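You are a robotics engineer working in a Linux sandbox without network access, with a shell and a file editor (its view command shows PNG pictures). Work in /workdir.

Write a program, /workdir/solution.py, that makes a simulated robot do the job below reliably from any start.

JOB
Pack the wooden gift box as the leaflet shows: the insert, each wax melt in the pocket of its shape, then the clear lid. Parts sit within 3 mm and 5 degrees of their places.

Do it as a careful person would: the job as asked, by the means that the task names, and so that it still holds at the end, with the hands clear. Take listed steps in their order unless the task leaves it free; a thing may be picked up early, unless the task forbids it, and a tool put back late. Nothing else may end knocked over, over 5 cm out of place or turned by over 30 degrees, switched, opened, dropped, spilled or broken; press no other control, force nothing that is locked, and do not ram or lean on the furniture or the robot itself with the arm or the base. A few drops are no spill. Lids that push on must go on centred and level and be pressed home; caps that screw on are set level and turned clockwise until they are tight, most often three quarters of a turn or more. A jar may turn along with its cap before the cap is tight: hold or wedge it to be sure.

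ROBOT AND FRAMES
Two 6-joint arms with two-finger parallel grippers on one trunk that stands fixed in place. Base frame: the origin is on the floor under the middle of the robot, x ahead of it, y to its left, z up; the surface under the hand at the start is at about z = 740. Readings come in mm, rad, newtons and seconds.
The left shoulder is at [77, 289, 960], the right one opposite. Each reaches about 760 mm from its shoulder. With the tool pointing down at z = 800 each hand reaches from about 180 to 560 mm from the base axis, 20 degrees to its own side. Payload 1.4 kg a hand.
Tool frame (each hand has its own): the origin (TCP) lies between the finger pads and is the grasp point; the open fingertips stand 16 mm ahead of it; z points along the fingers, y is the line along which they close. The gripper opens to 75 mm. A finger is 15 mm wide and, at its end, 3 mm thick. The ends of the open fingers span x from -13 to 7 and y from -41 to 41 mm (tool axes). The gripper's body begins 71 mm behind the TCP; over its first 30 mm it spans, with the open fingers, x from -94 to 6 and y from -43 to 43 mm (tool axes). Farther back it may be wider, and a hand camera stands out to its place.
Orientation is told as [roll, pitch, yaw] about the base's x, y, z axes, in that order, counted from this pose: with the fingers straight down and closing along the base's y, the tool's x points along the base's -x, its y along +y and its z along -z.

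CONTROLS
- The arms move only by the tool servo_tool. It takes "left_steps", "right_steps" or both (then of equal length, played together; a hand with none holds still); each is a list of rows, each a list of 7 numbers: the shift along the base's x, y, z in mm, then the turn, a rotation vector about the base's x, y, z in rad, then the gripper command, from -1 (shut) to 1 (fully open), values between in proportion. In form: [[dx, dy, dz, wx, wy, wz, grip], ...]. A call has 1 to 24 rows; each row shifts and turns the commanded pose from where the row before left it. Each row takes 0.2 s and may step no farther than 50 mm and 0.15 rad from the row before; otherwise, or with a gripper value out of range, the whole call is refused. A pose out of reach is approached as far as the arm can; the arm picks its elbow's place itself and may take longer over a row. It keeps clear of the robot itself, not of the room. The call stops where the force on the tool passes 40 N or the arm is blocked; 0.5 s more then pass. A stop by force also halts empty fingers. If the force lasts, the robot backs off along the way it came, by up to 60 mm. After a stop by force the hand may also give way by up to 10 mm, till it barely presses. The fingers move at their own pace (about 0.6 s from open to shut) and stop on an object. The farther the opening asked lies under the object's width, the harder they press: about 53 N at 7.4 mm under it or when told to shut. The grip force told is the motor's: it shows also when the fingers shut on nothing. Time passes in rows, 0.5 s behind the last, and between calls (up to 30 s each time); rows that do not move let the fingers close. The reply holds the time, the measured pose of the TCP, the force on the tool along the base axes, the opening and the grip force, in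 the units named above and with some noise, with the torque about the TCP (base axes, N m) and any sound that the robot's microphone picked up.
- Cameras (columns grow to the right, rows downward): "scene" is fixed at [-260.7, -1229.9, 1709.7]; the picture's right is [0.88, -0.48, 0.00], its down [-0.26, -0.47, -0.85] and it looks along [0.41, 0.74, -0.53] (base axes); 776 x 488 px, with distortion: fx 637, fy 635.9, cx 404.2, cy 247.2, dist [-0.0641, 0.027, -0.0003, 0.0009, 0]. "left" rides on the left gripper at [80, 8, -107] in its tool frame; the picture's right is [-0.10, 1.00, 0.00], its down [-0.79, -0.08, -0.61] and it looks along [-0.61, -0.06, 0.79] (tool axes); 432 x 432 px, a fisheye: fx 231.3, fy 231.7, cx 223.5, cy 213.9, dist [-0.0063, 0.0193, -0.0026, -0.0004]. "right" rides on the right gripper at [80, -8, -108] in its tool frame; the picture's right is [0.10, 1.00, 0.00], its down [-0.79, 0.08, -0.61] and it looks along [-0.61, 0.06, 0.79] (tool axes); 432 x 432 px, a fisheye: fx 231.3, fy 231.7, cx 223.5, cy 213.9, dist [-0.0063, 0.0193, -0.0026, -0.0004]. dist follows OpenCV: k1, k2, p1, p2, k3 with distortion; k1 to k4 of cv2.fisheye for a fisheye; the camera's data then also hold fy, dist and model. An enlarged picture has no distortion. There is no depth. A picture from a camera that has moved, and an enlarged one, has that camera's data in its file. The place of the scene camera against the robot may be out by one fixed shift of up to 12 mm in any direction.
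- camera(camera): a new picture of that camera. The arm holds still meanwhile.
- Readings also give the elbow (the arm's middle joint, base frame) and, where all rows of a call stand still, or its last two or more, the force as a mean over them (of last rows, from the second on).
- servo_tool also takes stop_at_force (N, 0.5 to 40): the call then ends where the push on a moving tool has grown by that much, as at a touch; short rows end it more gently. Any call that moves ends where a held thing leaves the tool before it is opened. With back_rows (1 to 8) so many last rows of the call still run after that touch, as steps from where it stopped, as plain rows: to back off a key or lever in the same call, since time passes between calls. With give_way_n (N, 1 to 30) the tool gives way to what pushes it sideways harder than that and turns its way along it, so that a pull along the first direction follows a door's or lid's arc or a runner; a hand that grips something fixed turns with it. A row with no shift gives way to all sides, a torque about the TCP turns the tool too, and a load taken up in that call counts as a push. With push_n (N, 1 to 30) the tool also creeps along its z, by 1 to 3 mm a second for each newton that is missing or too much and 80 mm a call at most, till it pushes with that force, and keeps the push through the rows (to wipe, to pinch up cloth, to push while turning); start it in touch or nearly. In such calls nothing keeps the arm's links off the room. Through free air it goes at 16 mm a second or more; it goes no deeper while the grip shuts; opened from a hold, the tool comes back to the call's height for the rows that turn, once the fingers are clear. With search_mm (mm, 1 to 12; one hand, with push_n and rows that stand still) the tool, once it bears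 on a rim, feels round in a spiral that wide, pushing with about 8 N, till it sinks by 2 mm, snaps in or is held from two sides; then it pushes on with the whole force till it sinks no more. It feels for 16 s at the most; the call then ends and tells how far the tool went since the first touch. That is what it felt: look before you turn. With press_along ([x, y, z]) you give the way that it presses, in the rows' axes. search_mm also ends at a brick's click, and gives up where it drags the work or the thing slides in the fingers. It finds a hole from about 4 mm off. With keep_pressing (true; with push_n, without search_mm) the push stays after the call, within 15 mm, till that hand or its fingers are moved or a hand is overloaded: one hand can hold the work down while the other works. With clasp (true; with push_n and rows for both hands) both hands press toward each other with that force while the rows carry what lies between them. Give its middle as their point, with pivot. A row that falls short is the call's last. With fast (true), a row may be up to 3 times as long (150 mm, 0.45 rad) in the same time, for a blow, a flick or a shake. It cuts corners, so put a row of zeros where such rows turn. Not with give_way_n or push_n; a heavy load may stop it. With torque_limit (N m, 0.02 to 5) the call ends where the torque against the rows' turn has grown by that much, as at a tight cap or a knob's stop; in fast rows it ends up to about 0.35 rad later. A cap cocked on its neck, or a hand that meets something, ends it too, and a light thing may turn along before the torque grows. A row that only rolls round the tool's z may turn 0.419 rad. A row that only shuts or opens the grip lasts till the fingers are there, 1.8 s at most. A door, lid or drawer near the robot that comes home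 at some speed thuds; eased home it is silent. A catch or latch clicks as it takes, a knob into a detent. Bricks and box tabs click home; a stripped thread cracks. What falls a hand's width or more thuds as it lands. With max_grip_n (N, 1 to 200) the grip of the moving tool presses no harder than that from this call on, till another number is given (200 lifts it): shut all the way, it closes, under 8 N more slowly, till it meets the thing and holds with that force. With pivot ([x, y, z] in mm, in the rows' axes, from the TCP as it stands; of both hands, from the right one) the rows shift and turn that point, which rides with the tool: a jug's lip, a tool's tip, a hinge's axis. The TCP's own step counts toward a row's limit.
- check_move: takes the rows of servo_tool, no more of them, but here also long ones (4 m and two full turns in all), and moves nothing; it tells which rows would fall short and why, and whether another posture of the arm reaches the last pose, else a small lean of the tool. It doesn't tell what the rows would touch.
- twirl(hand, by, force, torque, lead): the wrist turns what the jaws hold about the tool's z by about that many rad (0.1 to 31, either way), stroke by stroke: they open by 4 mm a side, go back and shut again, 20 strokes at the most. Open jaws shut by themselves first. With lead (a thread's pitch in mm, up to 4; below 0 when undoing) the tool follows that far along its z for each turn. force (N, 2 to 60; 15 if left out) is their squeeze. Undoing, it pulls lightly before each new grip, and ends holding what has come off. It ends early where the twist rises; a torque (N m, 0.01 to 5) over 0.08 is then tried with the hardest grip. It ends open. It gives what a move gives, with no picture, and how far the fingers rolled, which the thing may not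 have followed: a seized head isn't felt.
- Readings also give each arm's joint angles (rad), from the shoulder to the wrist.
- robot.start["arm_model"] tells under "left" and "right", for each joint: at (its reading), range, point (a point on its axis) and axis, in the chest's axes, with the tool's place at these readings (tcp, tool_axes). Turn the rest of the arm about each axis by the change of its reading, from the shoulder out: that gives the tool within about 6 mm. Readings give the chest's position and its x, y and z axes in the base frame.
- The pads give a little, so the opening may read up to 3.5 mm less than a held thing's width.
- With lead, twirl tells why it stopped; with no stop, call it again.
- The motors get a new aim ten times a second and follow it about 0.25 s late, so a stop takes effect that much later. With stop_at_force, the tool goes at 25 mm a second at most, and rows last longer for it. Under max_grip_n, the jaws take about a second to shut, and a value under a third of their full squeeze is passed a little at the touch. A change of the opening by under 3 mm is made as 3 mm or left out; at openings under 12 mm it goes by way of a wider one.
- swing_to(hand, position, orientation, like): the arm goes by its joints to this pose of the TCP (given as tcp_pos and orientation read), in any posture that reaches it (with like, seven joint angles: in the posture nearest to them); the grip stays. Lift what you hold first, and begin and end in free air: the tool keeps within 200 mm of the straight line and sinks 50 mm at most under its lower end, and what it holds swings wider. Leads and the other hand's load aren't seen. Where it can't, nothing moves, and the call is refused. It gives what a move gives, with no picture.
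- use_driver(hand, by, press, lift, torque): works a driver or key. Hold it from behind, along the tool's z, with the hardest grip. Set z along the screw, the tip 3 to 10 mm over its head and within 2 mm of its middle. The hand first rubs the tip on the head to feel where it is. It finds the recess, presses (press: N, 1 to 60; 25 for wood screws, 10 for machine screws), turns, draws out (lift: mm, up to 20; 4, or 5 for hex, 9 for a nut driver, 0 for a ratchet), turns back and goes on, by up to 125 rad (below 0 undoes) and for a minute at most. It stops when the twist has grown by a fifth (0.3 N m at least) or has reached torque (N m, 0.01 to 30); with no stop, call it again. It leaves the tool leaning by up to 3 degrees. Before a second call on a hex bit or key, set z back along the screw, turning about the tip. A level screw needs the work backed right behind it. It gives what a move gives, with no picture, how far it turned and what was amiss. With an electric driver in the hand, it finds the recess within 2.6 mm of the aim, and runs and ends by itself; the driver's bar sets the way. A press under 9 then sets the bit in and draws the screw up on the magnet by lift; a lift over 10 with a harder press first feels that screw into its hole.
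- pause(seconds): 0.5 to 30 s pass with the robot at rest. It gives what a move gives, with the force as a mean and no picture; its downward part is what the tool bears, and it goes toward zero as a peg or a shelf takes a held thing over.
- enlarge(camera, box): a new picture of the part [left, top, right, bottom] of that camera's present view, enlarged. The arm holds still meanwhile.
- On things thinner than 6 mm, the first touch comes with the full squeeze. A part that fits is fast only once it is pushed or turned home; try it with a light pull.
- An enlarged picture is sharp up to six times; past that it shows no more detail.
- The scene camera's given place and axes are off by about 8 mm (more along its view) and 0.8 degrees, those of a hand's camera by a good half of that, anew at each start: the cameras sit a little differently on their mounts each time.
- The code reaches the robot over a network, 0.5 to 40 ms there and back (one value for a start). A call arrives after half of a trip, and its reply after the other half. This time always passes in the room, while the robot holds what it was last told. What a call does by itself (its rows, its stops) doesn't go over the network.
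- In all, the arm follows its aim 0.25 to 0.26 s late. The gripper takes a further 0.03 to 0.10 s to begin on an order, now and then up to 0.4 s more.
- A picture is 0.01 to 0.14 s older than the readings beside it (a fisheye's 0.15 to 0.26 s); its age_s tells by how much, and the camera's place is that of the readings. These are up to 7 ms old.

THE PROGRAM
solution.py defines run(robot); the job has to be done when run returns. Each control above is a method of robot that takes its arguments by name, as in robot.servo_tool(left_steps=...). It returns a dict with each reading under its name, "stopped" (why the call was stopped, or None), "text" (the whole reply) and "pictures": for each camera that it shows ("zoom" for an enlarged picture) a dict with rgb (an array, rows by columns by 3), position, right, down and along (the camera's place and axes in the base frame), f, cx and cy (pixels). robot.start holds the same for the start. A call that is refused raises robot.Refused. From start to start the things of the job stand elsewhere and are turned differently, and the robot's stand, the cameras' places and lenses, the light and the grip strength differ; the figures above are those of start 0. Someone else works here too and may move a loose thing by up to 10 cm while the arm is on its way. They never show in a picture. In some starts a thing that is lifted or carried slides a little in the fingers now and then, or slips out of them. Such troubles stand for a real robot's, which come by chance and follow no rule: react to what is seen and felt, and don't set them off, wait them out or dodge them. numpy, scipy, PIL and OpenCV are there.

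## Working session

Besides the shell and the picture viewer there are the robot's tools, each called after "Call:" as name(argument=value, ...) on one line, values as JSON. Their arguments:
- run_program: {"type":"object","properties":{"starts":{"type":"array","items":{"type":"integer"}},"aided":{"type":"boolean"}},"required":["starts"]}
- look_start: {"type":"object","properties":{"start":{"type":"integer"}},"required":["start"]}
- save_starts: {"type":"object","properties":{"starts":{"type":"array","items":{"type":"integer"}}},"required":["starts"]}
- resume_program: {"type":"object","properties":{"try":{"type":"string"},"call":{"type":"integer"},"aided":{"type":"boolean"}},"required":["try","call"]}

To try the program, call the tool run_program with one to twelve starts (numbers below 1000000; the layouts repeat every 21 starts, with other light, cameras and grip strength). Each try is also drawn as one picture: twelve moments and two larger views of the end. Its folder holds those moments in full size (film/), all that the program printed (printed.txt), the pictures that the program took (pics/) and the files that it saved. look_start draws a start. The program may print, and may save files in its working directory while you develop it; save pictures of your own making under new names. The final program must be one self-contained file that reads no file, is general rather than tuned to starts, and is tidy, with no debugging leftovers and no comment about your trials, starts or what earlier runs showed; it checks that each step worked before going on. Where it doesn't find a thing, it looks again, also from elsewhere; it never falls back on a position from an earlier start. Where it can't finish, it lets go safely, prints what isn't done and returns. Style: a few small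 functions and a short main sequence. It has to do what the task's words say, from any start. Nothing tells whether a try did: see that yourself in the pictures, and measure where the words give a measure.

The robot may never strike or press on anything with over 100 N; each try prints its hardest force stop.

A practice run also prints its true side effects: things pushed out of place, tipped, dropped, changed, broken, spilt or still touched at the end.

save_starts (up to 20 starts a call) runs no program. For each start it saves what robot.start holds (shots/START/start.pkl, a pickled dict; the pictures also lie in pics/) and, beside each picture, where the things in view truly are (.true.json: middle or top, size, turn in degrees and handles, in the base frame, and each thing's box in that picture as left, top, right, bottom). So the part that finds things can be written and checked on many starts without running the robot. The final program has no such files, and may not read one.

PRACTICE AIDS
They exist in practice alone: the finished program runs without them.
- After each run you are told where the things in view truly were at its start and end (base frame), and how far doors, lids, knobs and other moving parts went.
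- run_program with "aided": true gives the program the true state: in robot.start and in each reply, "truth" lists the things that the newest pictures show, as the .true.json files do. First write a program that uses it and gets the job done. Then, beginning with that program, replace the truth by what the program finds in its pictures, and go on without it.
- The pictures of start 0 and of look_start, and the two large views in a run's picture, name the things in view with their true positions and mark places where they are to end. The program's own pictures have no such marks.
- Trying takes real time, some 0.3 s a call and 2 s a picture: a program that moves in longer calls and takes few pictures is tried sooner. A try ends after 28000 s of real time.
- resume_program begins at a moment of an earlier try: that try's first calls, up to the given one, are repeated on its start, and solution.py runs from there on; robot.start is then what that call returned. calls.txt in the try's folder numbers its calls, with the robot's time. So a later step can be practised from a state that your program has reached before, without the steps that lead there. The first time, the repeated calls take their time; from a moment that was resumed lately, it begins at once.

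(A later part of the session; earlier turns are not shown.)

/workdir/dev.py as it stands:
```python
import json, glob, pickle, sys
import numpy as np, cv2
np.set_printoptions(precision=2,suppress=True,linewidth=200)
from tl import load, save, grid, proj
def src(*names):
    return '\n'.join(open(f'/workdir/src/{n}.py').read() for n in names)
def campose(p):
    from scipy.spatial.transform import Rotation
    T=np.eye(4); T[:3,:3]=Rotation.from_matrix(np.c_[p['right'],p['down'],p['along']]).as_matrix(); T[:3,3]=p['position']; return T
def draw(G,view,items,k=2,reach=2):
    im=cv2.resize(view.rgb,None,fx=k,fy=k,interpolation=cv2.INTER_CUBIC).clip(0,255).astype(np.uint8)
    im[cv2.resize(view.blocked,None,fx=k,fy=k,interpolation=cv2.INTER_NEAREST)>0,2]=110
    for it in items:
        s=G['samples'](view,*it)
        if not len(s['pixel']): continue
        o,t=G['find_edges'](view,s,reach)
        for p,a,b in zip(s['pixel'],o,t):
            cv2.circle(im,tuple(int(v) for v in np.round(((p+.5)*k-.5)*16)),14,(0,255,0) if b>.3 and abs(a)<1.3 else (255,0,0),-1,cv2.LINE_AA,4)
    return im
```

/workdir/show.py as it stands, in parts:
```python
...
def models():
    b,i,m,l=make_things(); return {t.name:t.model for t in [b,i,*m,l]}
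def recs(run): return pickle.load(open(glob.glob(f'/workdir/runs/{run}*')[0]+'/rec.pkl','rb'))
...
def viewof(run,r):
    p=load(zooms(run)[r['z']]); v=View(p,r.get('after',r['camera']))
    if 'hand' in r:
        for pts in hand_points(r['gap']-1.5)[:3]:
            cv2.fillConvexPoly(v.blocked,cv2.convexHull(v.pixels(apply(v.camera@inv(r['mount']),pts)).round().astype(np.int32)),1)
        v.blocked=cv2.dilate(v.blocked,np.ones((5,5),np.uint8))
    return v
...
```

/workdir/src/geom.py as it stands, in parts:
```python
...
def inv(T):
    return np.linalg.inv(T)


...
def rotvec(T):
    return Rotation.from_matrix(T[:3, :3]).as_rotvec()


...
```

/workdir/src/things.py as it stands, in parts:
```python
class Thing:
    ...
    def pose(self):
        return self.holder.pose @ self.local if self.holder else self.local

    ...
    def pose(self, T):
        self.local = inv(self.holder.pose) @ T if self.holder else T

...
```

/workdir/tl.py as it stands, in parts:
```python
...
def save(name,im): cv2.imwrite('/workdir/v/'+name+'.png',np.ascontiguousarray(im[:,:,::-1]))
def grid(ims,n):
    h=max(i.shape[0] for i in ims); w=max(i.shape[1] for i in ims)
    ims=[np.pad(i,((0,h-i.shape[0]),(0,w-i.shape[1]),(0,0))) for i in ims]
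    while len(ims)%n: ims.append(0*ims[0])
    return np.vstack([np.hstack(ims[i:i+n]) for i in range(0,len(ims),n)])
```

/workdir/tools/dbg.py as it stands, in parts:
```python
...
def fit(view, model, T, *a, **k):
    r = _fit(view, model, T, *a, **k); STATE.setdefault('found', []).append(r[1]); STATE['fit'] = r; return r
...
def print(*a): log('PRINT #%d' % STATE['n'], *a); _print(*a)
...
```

View /workdir/v/f.png

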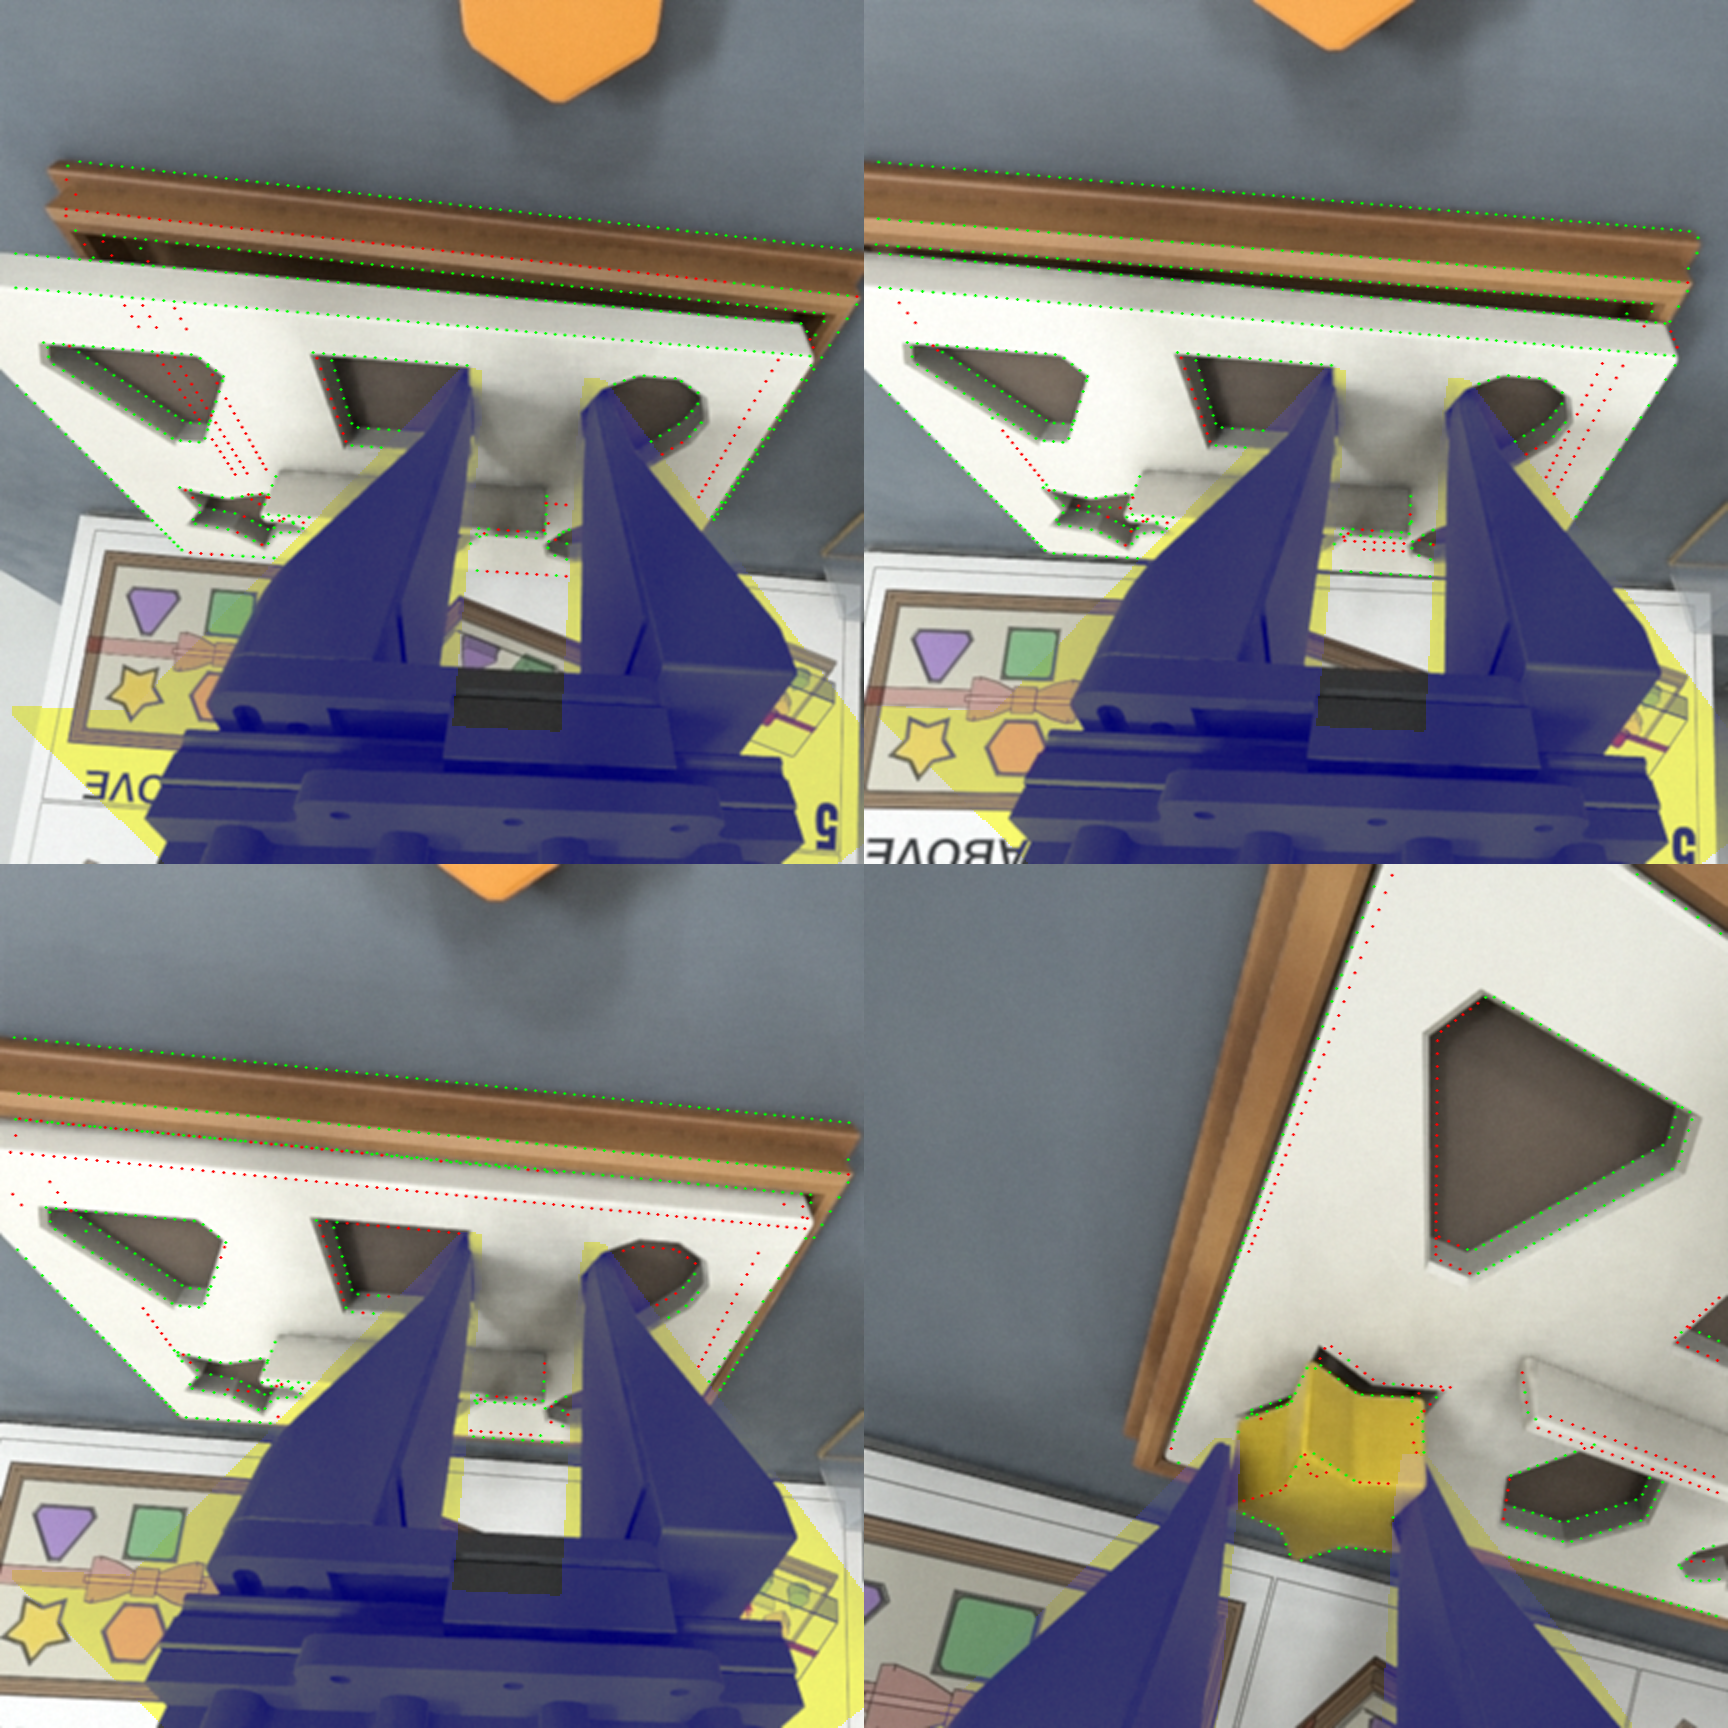

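```bash
cd /workdir && sed -n 150,330p runs/013_start3/log.txt | cut -c1-140 | grep -v 'insert ok' 
```

```text
  settle x2 [-0.3 -1.1  0.5] 0.1deg F [ 3.2  1.3 -2.9]
  #209 hexagon ok 0.81/0.81 f1003 [397.6  -3.9 739.5] yaw 4.9 tilt 1.0 true [392.0, -7.0] z740.0 yaw -56.0 tilt 0
  settle x3 [ 0.2 -0.5 -0. ] 0.2deg F [ 2.5  1.7 -0.8]
  #213 hexagon ok 0.81/0.81 f1015 [398.7  -3.7 739.8] yaw 4.6 tilt 0.8 true [392.0, -7.0] z740.0 yaw -56.0 tilt 0
  shut gap 33.2 20.8
  #217 hexagon ok 0.76/0.76 f1015 [397.5  -3.8 762.1] yaw 4.6 tilt 1.9 true [391.0, -7.0] z762.0 yaw -56.0 tilt 0
 plan right width 33 lean 26 head 65>31 
PUT_IN #217 t244 right hexagon 
  #222 hexagon ok 0.80/0.80 f356 [563.6 -23.9 782.7] yaw -29.2 tilt 0.5 true [556.0, -25.0] z784.0 yaw -90.0 tilt 2
  misfit 1.9 32.8 33.3 [ 1.3  1.2 33. ] [-0.2 -0.7 -0.5]
  settle x2 [-0.3  0.  -0.3] 0.2deg F [-3.8 -1.   0.7]
  #226 hexagon ok 0.81/0.81 f358 [561.7 -24.2 760.6] yaw -27.9 tilt 1.5 true [554.0, -26.0] z761.0 yaw -89.0 tilt 1
  misfit 0.8 9.9 10.8 [ 0.4 -0.1 10.4] [1.  0.9 1. ]
  settle x2 [2.  1.3 2. ] 0.8deg F [-8.5 -4.5  1.6]
  #230 hexagon ok 0.90/0.90 f358 [563.4 -22.5 750.9] yaw -28.9 tilt 2.3 true [554.0, -24.0] z751.0 yaw -90.0 tilt 2
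  misfit 1.5 0.1 1.7 [-0.2  1.4  0.9] [ 1.7 -1.7 -0.3]
LET_GO #230 t257 right hexagon
  #234 hexagon ok 0.96/0.96 f384 [563.9 -22.4 750.7] yaw -29.5 tilt 1.4 true [554.0, -24.0] z750.0 yaw -90.0 tilt 0
  misfit 2.2 -0.3 0.6 [0.4 1.9 0.1] [ 1.  -1.  -0.9]
PACK #234 t261 heart
 plan right width 33 lean 33 head -66>47 
PICK #234 t261 right heart  
  #238 heart ok 0.81/0.81 f595 [ 291.4 -283.4  738.1] yaw 157.1 tilt 0.4 true [287.0, -280.0] z740.0 yaw 157.0 tilt 0
  settle x3 [-0.8  0.2 -1.1] 0.3deg F [-1.5 -1.7  1. ]
  #242 heart ok 0.65/0.65 f1091 [ 292.9 -282.9  738.1] yaw 157.0 tilt 1.1 true [287.0, -280.0] z740.0 yaw 157.0 tilt 0
  settle x1 [-0.1 -0.6 -0.3] 0.2deg F [-0.6  1.5  3.2]
  #244 heart ok 0.64/0.64 f1075 [ 293.5 -284.   738.2] yaw 156.2 tilt 1.3 true [287.0, -280.0] z740.0 yaw 157.0 tilt 0
  shut gap 32.2 21.2
  #247 heart ok 0.65/0.65 f1078 [ 293.  -284.3  762.2] yaw 157.1 tilt 1.6 true [288.0, -280.0] z765.0 yaw 157.0 tilt 0
 plan right width 32 lean 32 head -68>47 
PUT_IN #247 t282 right heart 
  #253 heart ok 0.66/0.64 f343 [562.1  37.6 781.7] yaw -89.2 tilt 0.3 true [553.0, 36.0] z782.0 yaw -89.0 tilt 1
  misfit 1.6 31.1 31.3 [ 1.3 -0.7 31.2] [-0.3  0.  -0.3]
  settle x5 [2.2 1.2 2.7] 0.4deg F [-4.  -1.7 -2.2]
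  #260 heart ok 0.66/0.66 f343 [566.7  41.1 766.8] yaw -88.6 tilt 0.4 true [556.0, 39.0] z766.0 yaw -89.0 tilt 1
  misfit 5.5 15.6 15.9 [-2.6  4.7 15.8] [ 0.5 -0.1  0.3]
  settle x5 [1.  0.1 2.1] 0.3deg F [ 7.6  4.8 -2.1]
  #267 heart ok 0.66/0.66 f343 [564.3  39.3 766.2] yaw -88.6 tilt 0.5 true [554.0, 38.0] z765.0 yaw -89.0 tilt 1
  misfit 3.4 15.2 15.6 [-1.6  3.  15.4] [ 0.4  0.5 -0.1]
  settle x5 [-0.3 -1.1 -1. ] 0.4deg F [-2.2 -1.9  1.3]
  #273 heart ok 0.68/0.66 f343 [561.6  37.  761.7] yaw -88.3 tilt 0.8 true [553.0, 35.0] z763.0 yaw -89.0 tilt 1
  misfit 1.8 13.0 13.2 [ 1.4  1.2 13.1] [-0.4 -0.1 -0. ]
  settle x5 [2.  1.1 1.1] 0.6deg F [ 1.9  0.2 -0.3]
  #280 heart ok 0.68/0.68 f341 [565.2  41.3 764. ] yaw -88.3 tilt 0.7 true [554.0, 40.0] z763.0 yaw -89.0 tilt 2
  misfit 5.2 13.7 14.2 [-4.   3.2 13.9] [0.6 0.6 0.2]
  settle x5 [-0.1  0.6  0.5] 0.1deg F [-3.4 -2.2 -0.3]
  #287 heart ok 0.65/0.65 f342 [562.9  38.7 763.6] yaw -88.2 tilt 0.4 true [553.0, 36.0] z763.0 yaw -89.0 tilt 1
  misfit 1.6 13.3 13.4 [ 0.   1.5 13.3] [-0.2  0.1  0.1]
  settle x5 [ 0.6 -0.4 -0.4] 0.2deg F [ 6.8  4.4 -0.6]
  #294 heart ok 0.65/0.66 f341 [563.7  39.1 763.5] yaw -87.8 tilt 0.2 true [553.0, 38.0] z763.0 yaw -89.0 tilt 1
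  misfit 2.3 13.2 13.4 [-1.6  1.2 13.3] [0.2 0.2 0.7]
  settle x1 [0.3 0.3 0.4] 0.2deg F [ 7.5  4.5 -2.3]
  #297 heart ok 0.65/0.66 f341 [563.8  38.7 763.7] yaw -88.9 tilt 0.2 true [554.0, 37.0] z763.0 yaw -90.0 tilt 1
  misfit 2.3 13.1 13.3 [-0.4  2.1 13.2] [ 0.3 -0.2 -0.5]
  settle x5 [-0.9 -0.1 -1.9] 0.2deg F [ 0.5  0.2 -0.1]
  #303 heart ok 0.65/0.65 f342 [561.4  38.4 760.8] yaw -88.1 tilt 0.5 true [552.0, 36.0] z761.0 yaw -89.0 tilt 1
  misfit 1.2 11.5 11.7 [ 0.8  0.7 11.6] [-0.1  0.2  0.4]
  settle x2 [4.1 1.5 7.3] 1.1deg F [4.1 2.5 5.4]
  #307 heart ok 0.65/0.67 f341 [566.4  41.5 756.6] yaw -88.1 tilt 0.5 true [557.0, 39.0] z757.0 yaw -90.0 tilt 2
  misfit 5.7 7.4 7.8 [-2.6  5.   7.6] [0.6 0.5 0.2]
  settle x5 [ 0.9  0.3 -0.2] 0.2deg F [ 2.   0.5 -3.8]
  #314 heart ok 0.68/0.68 f342 [565.6  41.  764.3] yaw -88.7 tilt 1.1 true [553.0, 39.0] z762.0 yaw -90.0 tilt 2
  misfit 3.9 12.5 13.0 [-3.   2.4 12.8] [ 0.9  0.1 -0.2]
  settle x5 [0.4 0.8 0. ] 0.4deg F [ 2.9  0.8 -0.1]
  #321 heart ok 0.63/0.68 f340 [564.8  40.1 763.6] yaw -88.0 tilt 0.7 true [554.0, 38.0] z764.0 yaw -90.0 tilt 2
  misfit 3.6 13.9 14.4 [-1.9  2.9 14.1] [0.1 0.8 0.4]
  settle x5 [ 1.   1.  -1.3] 0.4deg F [ 9.7  6.4 -1.5]
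  #328 heart ok 0.66/0.63 f343 [564.4  40.  762.1] yaw -88.7 tilt 0.7 true [554.0, 37.0] z761.0 yaw -90.0 tilt 2
  misfit 3.1 11.2 11.7 [-1.   2.8 11.5] [ 0.7  0.1 -0.4]
  settle x5 [-1.3 -0.  -0.6] 0.3deg F [-8.9 -6.4  0.8]
  #335 heart ok 0.65/0.68 f341 [561.4  39.6 762. ] yaw -88.1 tilt 0.2 true [551.0, 37.0] z763.0 yaw -90.0 tilt 1
  misfit 0.9 13.3 13.4 [-0.8  0.3 13.4] [0.1 0.1 0.2]
  settle x2 [1.2 1.3 3.5] 0.6deg F [-0.2  0.   3.8]
PRINT #337 the heart doesn't go in
RECOVER #337 t381 heart
 plan right width 32 lean 33 head 46>46 
PUT_IN #339 t385 right heart 
  #342 heart ok 0.66/0.65 f341 [564.   40.8 784.8] yaw -89.0 tilt 0.9 true [554.0, 38.0] z783.0 yaw -90.0 tilt 1
  misfit 2.7 33.8 34.3 [-1.6  1.9 34. ] [ 0.7 -0.7 -0.8]
  settle x5 [-3.5 -2.3 -3.3] 0.8deg F [ 9.5  5.7 -2. ]
  #349 heart ok 0.69/0.69 f342 [559.7  37.6 760.3] yaw -87.5 tilt 1.3 true [549.0, 35.0] z759.0 yaw -89.0 tilt 1
  misfit 2.0 9.1 9.9 [ 0.1 -1.7  9.6] [-0.8  1.1  1.1]
  settle x5 [1.6 2.2 3.6] 0.6deg F [-0.4 -1.  -1.4]
  #356 heart ok 0.65/0.66 f341 [565.1  41.4 768.1] yaw -90.0 tilt 1.2 true [554.0, 39.0] z768.0 yaw -90.0 tilt 2
  misfit 4.6 18.1 18.8 [-3.1  2.8 18.4] [ 1.  -0.4 -1.7]
  settle x5 [ 0.9 -0.7 -0.6] 0.1deg F [ 4.   1.6 -3. ]
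  #363 heart ok 0.68/0.69 f341 [564.3  39.  762.9] yaw -86.3 tilt 1.2 true [554.0, 35.0] z762.0 yaw -88.0 tilt 1
  misfit 2.9 12.0 12.6 [ 0.4  2.3 12.3] [-0.6  0.8  2. ]
  settle x5 [-1.3 -0.  -1.3] 0.3deg F [ 2.8  3.7 -2.4]
  #370 heart ok 0.65/0.67 f341 [562.7  40.1 762.9] yaw -88.7 tilt 0.4 true [552.0, 38.0] z762.0 yaw -90.0 tilt 1
  misfit 1.9 12.4 12.6 [-1.8  0.2 12.5] [ 0.4 -0.1 -0.4]
  settle x4 [-0.1 -0.  -0.2] 0.2deg F [-1.   0.2  1.9]
  #376 heart ok 0.65/0.65 f341 [563.4  38.9 762.2] yaw -88.8 tilt 0.6 true [553.0, 37.0] z764.0 yaw -89.0 tilt 2
  misfit 2.2 13.6 14.0 [-0.9  2.  13.8] [ 0.7 -0.1 -0.2]
  settle x5 [-0.1 -0.6 -0.5] 0.2deg F [ 0.3 -0.8 -1.3]
  #383 heart ok 0.66/0.66 f343 [562.9  38.3 762.3] yaw -88.6 tilt 0.2 true [553.0, 35.0] z762.0 yaw -90.0 tilt 1
  misfit 1.5 12.0 12.1 [ 0.9  1.1 12. ] [-0.1  0.  -0.2]
  settle x2 [1.3 0.3 4.2] 0.4deg F [-0.6 -1.3  3.8]
  #387 heart ok 0.60/0.60 f341 [562.8  39.3 753.8] yaw -87.6 tilt 2.1 true [554.0, 38.0] z755.0 yaw -89.0 tilt 2
  misfit 1.7 4.2 5.6 [-1.   0.9  4.8] [0.9 2.1 1.1]
  settle x5 [-1.7 -1.  -2.6] 0.5deg F [-6.1 -3.5 -0.9]
  #393 heart ok 0.74/0.76 f338 [561.5  38.7 759.6] yaw -88.1 tilt 2.0 true [551.0, 37.0] z759.0 yaw -91.0 tilt 2
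  misfit 2.8 7.9 9.2 [-0.2 -2.6  8.6] [-2.  -0.6  0.5]
  settle x5 [3.8 1.6 2.8] 0.8deg F [ 9.5  4.9 -1.6]
  #400 heart ok 0.68/0.66 f340 [569.5  40.9 766.1] yaw -89.8 tilt 1.9 true [558.0, 39.0] z765.0 yaw -91.0 tilt 3
  misfit 6.6 14.9 16.0 [-2.3  5.8 15.4] [ 1.5 -0.9 -1.2]
  settle x5 [0.2 0.4 0.8] 0.4deg F [-3.7 -1.8  0.9]
  #406 heart ok 0.65/0.65 f342 [564.4  39.1 763.3] yaw -88.8 tilt 0.6 true [554.0, 37.0] z765.0 yaw -90.0 tilt 2
  misfit 2.2 14.5 14.9 [-0.2  2.1 14.7] [ 0.7 -0.3 -0.1]
  settle x5 [ 0.3 -2.6 -0.4] 0.2deg F [-4.1 -2.6  0.8]
  #412 heart ok 0.67/0.67 f343 [563.1  36.9 761.2] yaw -88.4 tilt 0.4 true [552.0, 35.0] z761.0 yaw -89.0 tilt 1
  misfit 1.8 11.1 11.4 [ 1.7 -0.4 11.3] [-0.5  0.2  0.3]
  settle x5 [-1.3 -0.   0.2] 0.3deg F [-2.8 -1.9 -1.3]
  #418 heart ok 0.65/0.65 f341 [562.4  38.8 763.4] yaw -88.7 tilt 0.5 true [552.0, 37.0] z763.0 yaw -90.0 tilt 1
  misfit 0.9 12.5 12.9 [ 0.  -0.8 12.7] [-0.1 -0.6 -0.3]
  settle x2 [ 0.6  1.2 -1.1] 0.3deg F [ 9.9  7.3 -1.4]
  #422 heart ok 0.58/0.58 f341 [564.3  41.1 750.6] yaw -88.1 tilt 2.9 true [554.0, 39.0] z750.0 yaw -90.0 tilt 2
  misfit 2.5 -1.4 0.6 [-2.2  0.8 -0.4] [0.3 3.2 0.5]
LET_GO #422 t469 right heart
  #426 heart ok 0.75/0.74 f336 [565.1  41.6 750.9] yaw -88.7 tilt 2.1 true [554.0, 39.0] z750.0 yaw -90.0 tilt 0
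  misfit 2.2 0.0 1.2 [-1.6  1.4  0.5] [ 0.9  1.8 -0.1]
PACK #426 t473 triangle
 plan right width 33 lean 9 head 25>31 
PICK #426 t473 right triangle  
  #429 triangle ok 0.84/0.83 f583 [ 366.4 -131.7  737.5] yaw 24.2 tilt 0.2 true [364.0, -132.0] z740.0 yaw -96.0 tilt 0
  settle x2 [1.3 0.5 0.6] 0.2deg F [-0.1 -1.9 -1.5]
  #432 triangle ok 0.74/0.66 f985 [ 367.2 -131.   736. ] yaw 24.5 tilt 0.1 true [364.0, -132.0] z740.0 yaw -96.0 tilt 0
  settle x3 [-0.2  0.5  0.7] 0.1deg F [-0.7 -0.2  1.7]
  #437 triangle ok 0.82/0.82 f955 [ 367.8 -131.2  735.6] yaw 24.3 tilt 0.4 true [364.0, -132.0] z740.0 yaw -96.0 tilt 0
  shut gap 32.5 26.9
  #440 triangle ok 0.77/0.77 f958 [ 370.2 -128.8  760.9] yaw 24.1 tilt 0.6 true [366.0, -130.0] z766.0 yaw -96.0 tilt 0
 plan right width 32 lean 9 head 24>32 
PUT_IN #440 t491 right triangle 
  #442 triangle ok 0.78/0.78 f411 [501.5 -85.2 784.4] yaw 30.9 tilt 0.4 true [497.0, -86.0] z789.0 yaw -89.0 tilt 1
  misfit 3.6 37.3 37.6 [ 3.5  0.2 37.4] [ 0.2 -0.4 -0.4]
  settle x2 [0.1 0.2 0.4] 0.2deg F [-4.8 -2.1  0.9]
  #445 triangle ok 0.77/0.80 f410 [500.9 -85.8 761.7] yaw 31.8 tilt 0.8 true [495.0, -87.0] z764.0 yaw -89.0 tilt 0
  misfit 2.4 14.6 14.9 [-1.8 -1.3 14.8] [ 0.3 -0.3  0.7]
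  settle x5 [-1.4 -0.2 -1.9] 0.5deg F [ 1.6 -0.4 -2.1]
  #451 triangle ok 0.96/0.96 f412 [500.6 -83.5 759. ] yaw 31.2 tilt 1.1 true [495.0, -85.0] z759.0 yaw -90.0 tilt 0
  misfit 2.2 7.4 8.2 [1.6 1.5 7.8] [-0.1 -1.2 -0.3]
  settle x5 [ 0.2 -0.  -1.1] 0.3deg F [ 3.3  1.2 -2.3]
  #457 triangle ok 0.83/0.83 f412 [501.  -85.7 762.7] yaw 31.5 tilt 0.3 true [495.0, -87.0] z763.0 yaw -89.0 tilt 2
  misfit 1.9 14.0 14.3 [-1.3 -1.3 14.2] [-0.3  0.4  0.4]
```

```bash
cd /workdir && cat > /tmp/a.py <<'E'
import sys; sys.path.insert(0,'/workdir')
import show; from show import *
R=recs('013'); M=models(); ims=[]
for n in (183,199,260,280):
    r=[r for r in R if r['n']==n and r['name']=='insert'][0]
    v=viewof('013',r); T=r['pose']; others=[(M[o],U) for o,U in r['others']]
    print(n,r['found'])
    rng=np.random.default_rng(0); res=[]
    for k in range(12):
        U,f=fit(v,M['insert'],T@pose(rng.normal(0,2,3),rng.normal(0,.02,3)),(3,3,5,8,8,8),others,reaches=(12,9,9,6,6,4,4,3,3,2,2,2))
        res.append((f,U))
    res.sort(key=lambda r:-r[0])
    for f,U in res[:6]: print('  %.2f'%f,(inv(T)@U)[:3,3],np.degrees(rotvec(inv(T)@U)))
    ims.append(draw(globals(),v,[(M['insert'],res[0][1],others)],k=2))
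save('f',grid(ims,2))
E
python3 /tmp/a.py; head -5 runs/013_start3/calls.txt | cut -c1-300; ls runs/013_start3
```

```text
183 [np.float64(0.6705882352941176), np.float64(0.6751793400286944)]
  0.71 [0.09 0.6  0.01] [-0.66  0.58  0.46]
  0.71 [0.08 0.6  0.03] [-0.69  0.6   0.46]
  0.69 [-0.01  0.17 -0.29] [ 0.29 -0.15 -0.02]
  0.69 [-0.01  0.18 -0.3 ] [ 0.28 -0.14 -0.02]
  0.67 [-0.    0.13 -0.21] [ 0.19 -0.11 -0.02]
  0.67 [-0.    0.07 -0.11] [ 0.1  -0.05 -0.01]
199 [np.float64(0.6724728726442033), np.float64(0.6750208855472012)]
  0.70 [ 0.03 -0.64  0.11] [ 0.35 -0.13 -0.12]
  0.70 [ 0.38 -0.51  0.69] [-0.55  0.47  0.44]
  0.69 [ 0.03 -0.64  0.13] [ 0.32 -0.12 -0.12]
  0.69 [ 0.37 -0.52  0.71] [-0.58  0.5   0.44]
  0.69 [ 0.41 -0.49  0.66] [-0.43  0.32  0.43]
  0.69 [ 0.03 -0.61  0.06] [ 0.39 -0.15 -0.13]
260 [np.float64(0.8154205607476636), np.float64(0.8154205607476636)]
  0.81 [ 0. -0.  0.] [ 0. -0.  0.]
  0.81 [-0. -0.  0.] [-0. -0.  0.]
  0.81 [-0.  0.  0.] [ 0. -0.  0.]
  0.62 [-1.35 -0.11  0.37] [ 0.16 -0.79 -0.19]
  0.62 [-1.35 -0.11  0.37] [ 0.16 -0.79 -0.18]
  0.62 [-1.34 -0.11  0.38] [ 0.17 -0.8  -0.19]
280 [np.float64(0.6568291008922444), np.float64(0.8720476954826875)]
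  0.87 [ 0. -0.  0.] [ 0. -0. -0.]
  0.87 [ 0.   -0.01  0.01] [ 0.   -0.01 -0.  ]
  0.87 [ 0. -0.  0.] [ 0. -0.  0.]
  0.70 [-1.34 -0.11  0.31] [ 0.16 -0.72 -0.27]
  0.66 [-1.05 -0.15  0.39] [ 0.19 -1.13 -0.65]
  0.66 [-1.05 -0.15  0.39] [ 0.19 -1.13 -0.65]
1 0.1 s enlarge
2 0.2 s enlarge
3 1.5 s servo_tool
4 5.7 s servo_tool
5 9.0 s servo_tool
calls.txt
film
film.png
log.txt
pics
printed.txt
rec.pkl
solution.py
```

View /workdir/v/f.png

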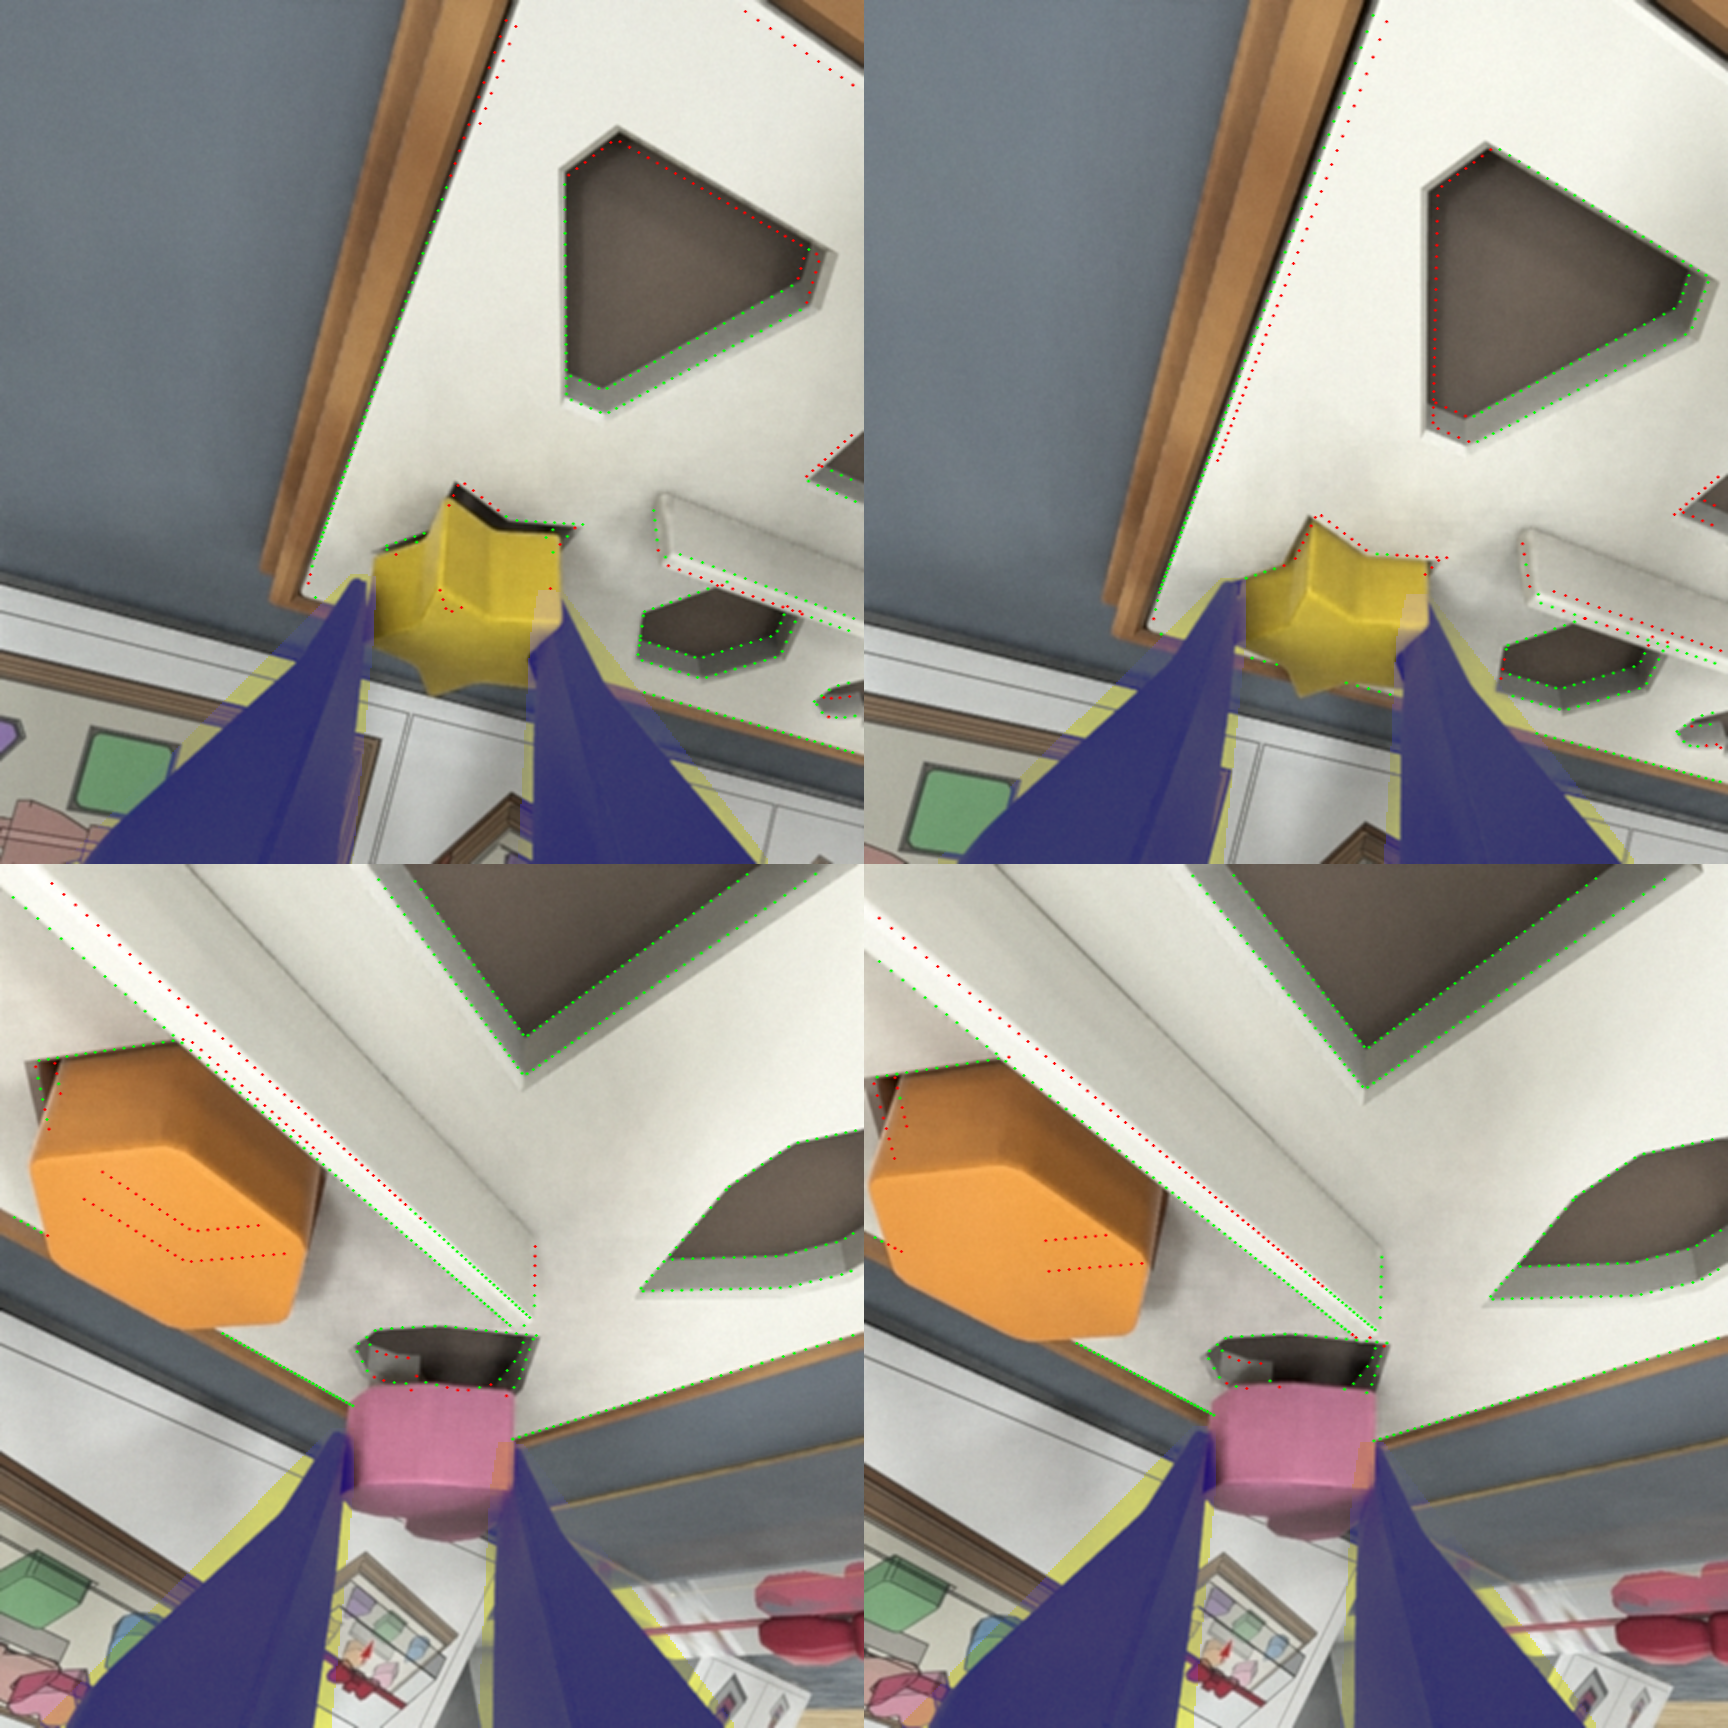

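```bash
cd /workdir && cat tools/ba.py && cat > /tmp/a.py <<'E'
import sys; sys.path.insert(0,'/workdir')
import show; from show import *
R=recs('013'); ims=[]
for n,(x,y) in ((183,(110,50)),(183,(210,130)),(260,(210,50)),(445,(100,50)),(177,(60,180)),(222,(160,160))):
    r=[r for r in R if r['n']==n and r['name']=='insert'][0]
    v=viewof('013',r)
    if n==183 and x==110: x=260
    if n==183 and x==210: x=300
    ims.append(cv2.resize(v.rgb[y:y+110,x:x+130].astype(np.uint8),None,fx=4.5,fy=4.5,interpolation=cv2.INTER_CUBIC))
save('f',grid(ims,3))
E
python3 /tmp/a.py
```

```text
import sys; sys.path.insert(0,'/workdir')
from dev import *
exec(src('geom','fit'))
from scipy.optimize import least_squares
def ba(build,par,free,obs,rounds=(4,3,2,2),rigid=None):
    """obs: list of [view, T]"""
    keys=[(k,i) for k in free for i in range(np.size(par[k])) if not(np.ndim(par[k])==2 and np.ravel(par[k])[i]==0)]
    def un(x):
        p={k:np.array(v,float) for k,v in par.items()}
        for (k,i),v in zip(keys,x): p[k].reshape(-1)[i]=v
        return p
    x=np.array([np.ravel(par[k])[i] for k,i in keys],float); x00=x.copy()
    for reach in rounds:
        m=build(un(x)); D=[]
        for v,T in obs:
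            s=samples(v,m,T); o,t=find_edges(v,s,reach); s['aim']=s['pixel']+o[:,None]*s['normal']; s['w']=t*s['weight']; D.append(s)
        def res(m,j,T):
            v=obs[j][0]; s=D[j]
            p=m.outline_at(s['index'],s['share'],apply(inv(T),v.camera[:3,3]))[0]
            return ((s['aim']-v.pixels(apply(T,p)))*s['normal']).sum(1)
        for it in range(3):
            m=build(un(x)); r0=[res(m,j,o[1]) for j,o in enumerate(obs)]; r=np.concatenate(r0); off=np.r_[0,np.cumsum([len(a) for a in r0])]
            J=np.zeros((len(r),len(x)+6*len(obs)))
            for i in range(len(x)):
                y=x.copy(); y[i]+=1e-3; mm=build(un(y)); J[:,i]=(np.concatenate([res(mm,j,o[1]) for j,o in enumerate(obs)])-r)/1e-3
            for j,o in enumerate(obs):
                for i in range(6):
                    d=np.zeros(6); d[i]=1e-4 if i<3 else 1e-3
                    J[off[j]:off[j+1],len(x)+6*j+i]=(res(m,j,o[1]@pose(d[3:],d[:3]))-r0[j])/d[i]
            J[np.abs(J)>3000]=0
            w=np.concatenate([s['w'] for s in D])/(1+(2.5*r/reach)**2)**2
            pr=np.r_[np.full(len(x),.3),np.tile([300,300,300,.01,.01,.01],len(obs))]
            H=J.T*w@J+np.diag(pr)
            d=-np.linalg.solve(H,J.T*w@r+pr*np.r_[x-x00,np.zeros(6*len(obs))]); x=x+d[:len(x)]
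            for j,o in enumerate(obs):
                e=d[len(x)+6*j:][:6]; o[1]=o[1]@pose(e[3:],e[:3])
    print('rms',np.sqrt(np.average(r**2,weights=w)),'inl',w.mean())
    return un(x)
def V(f):
    p=load(f); return View(p,campose(p))
def Z(run,n): return V(f'/workdir/runs/{run}/pics/{n:03d}_zoom.png')
```

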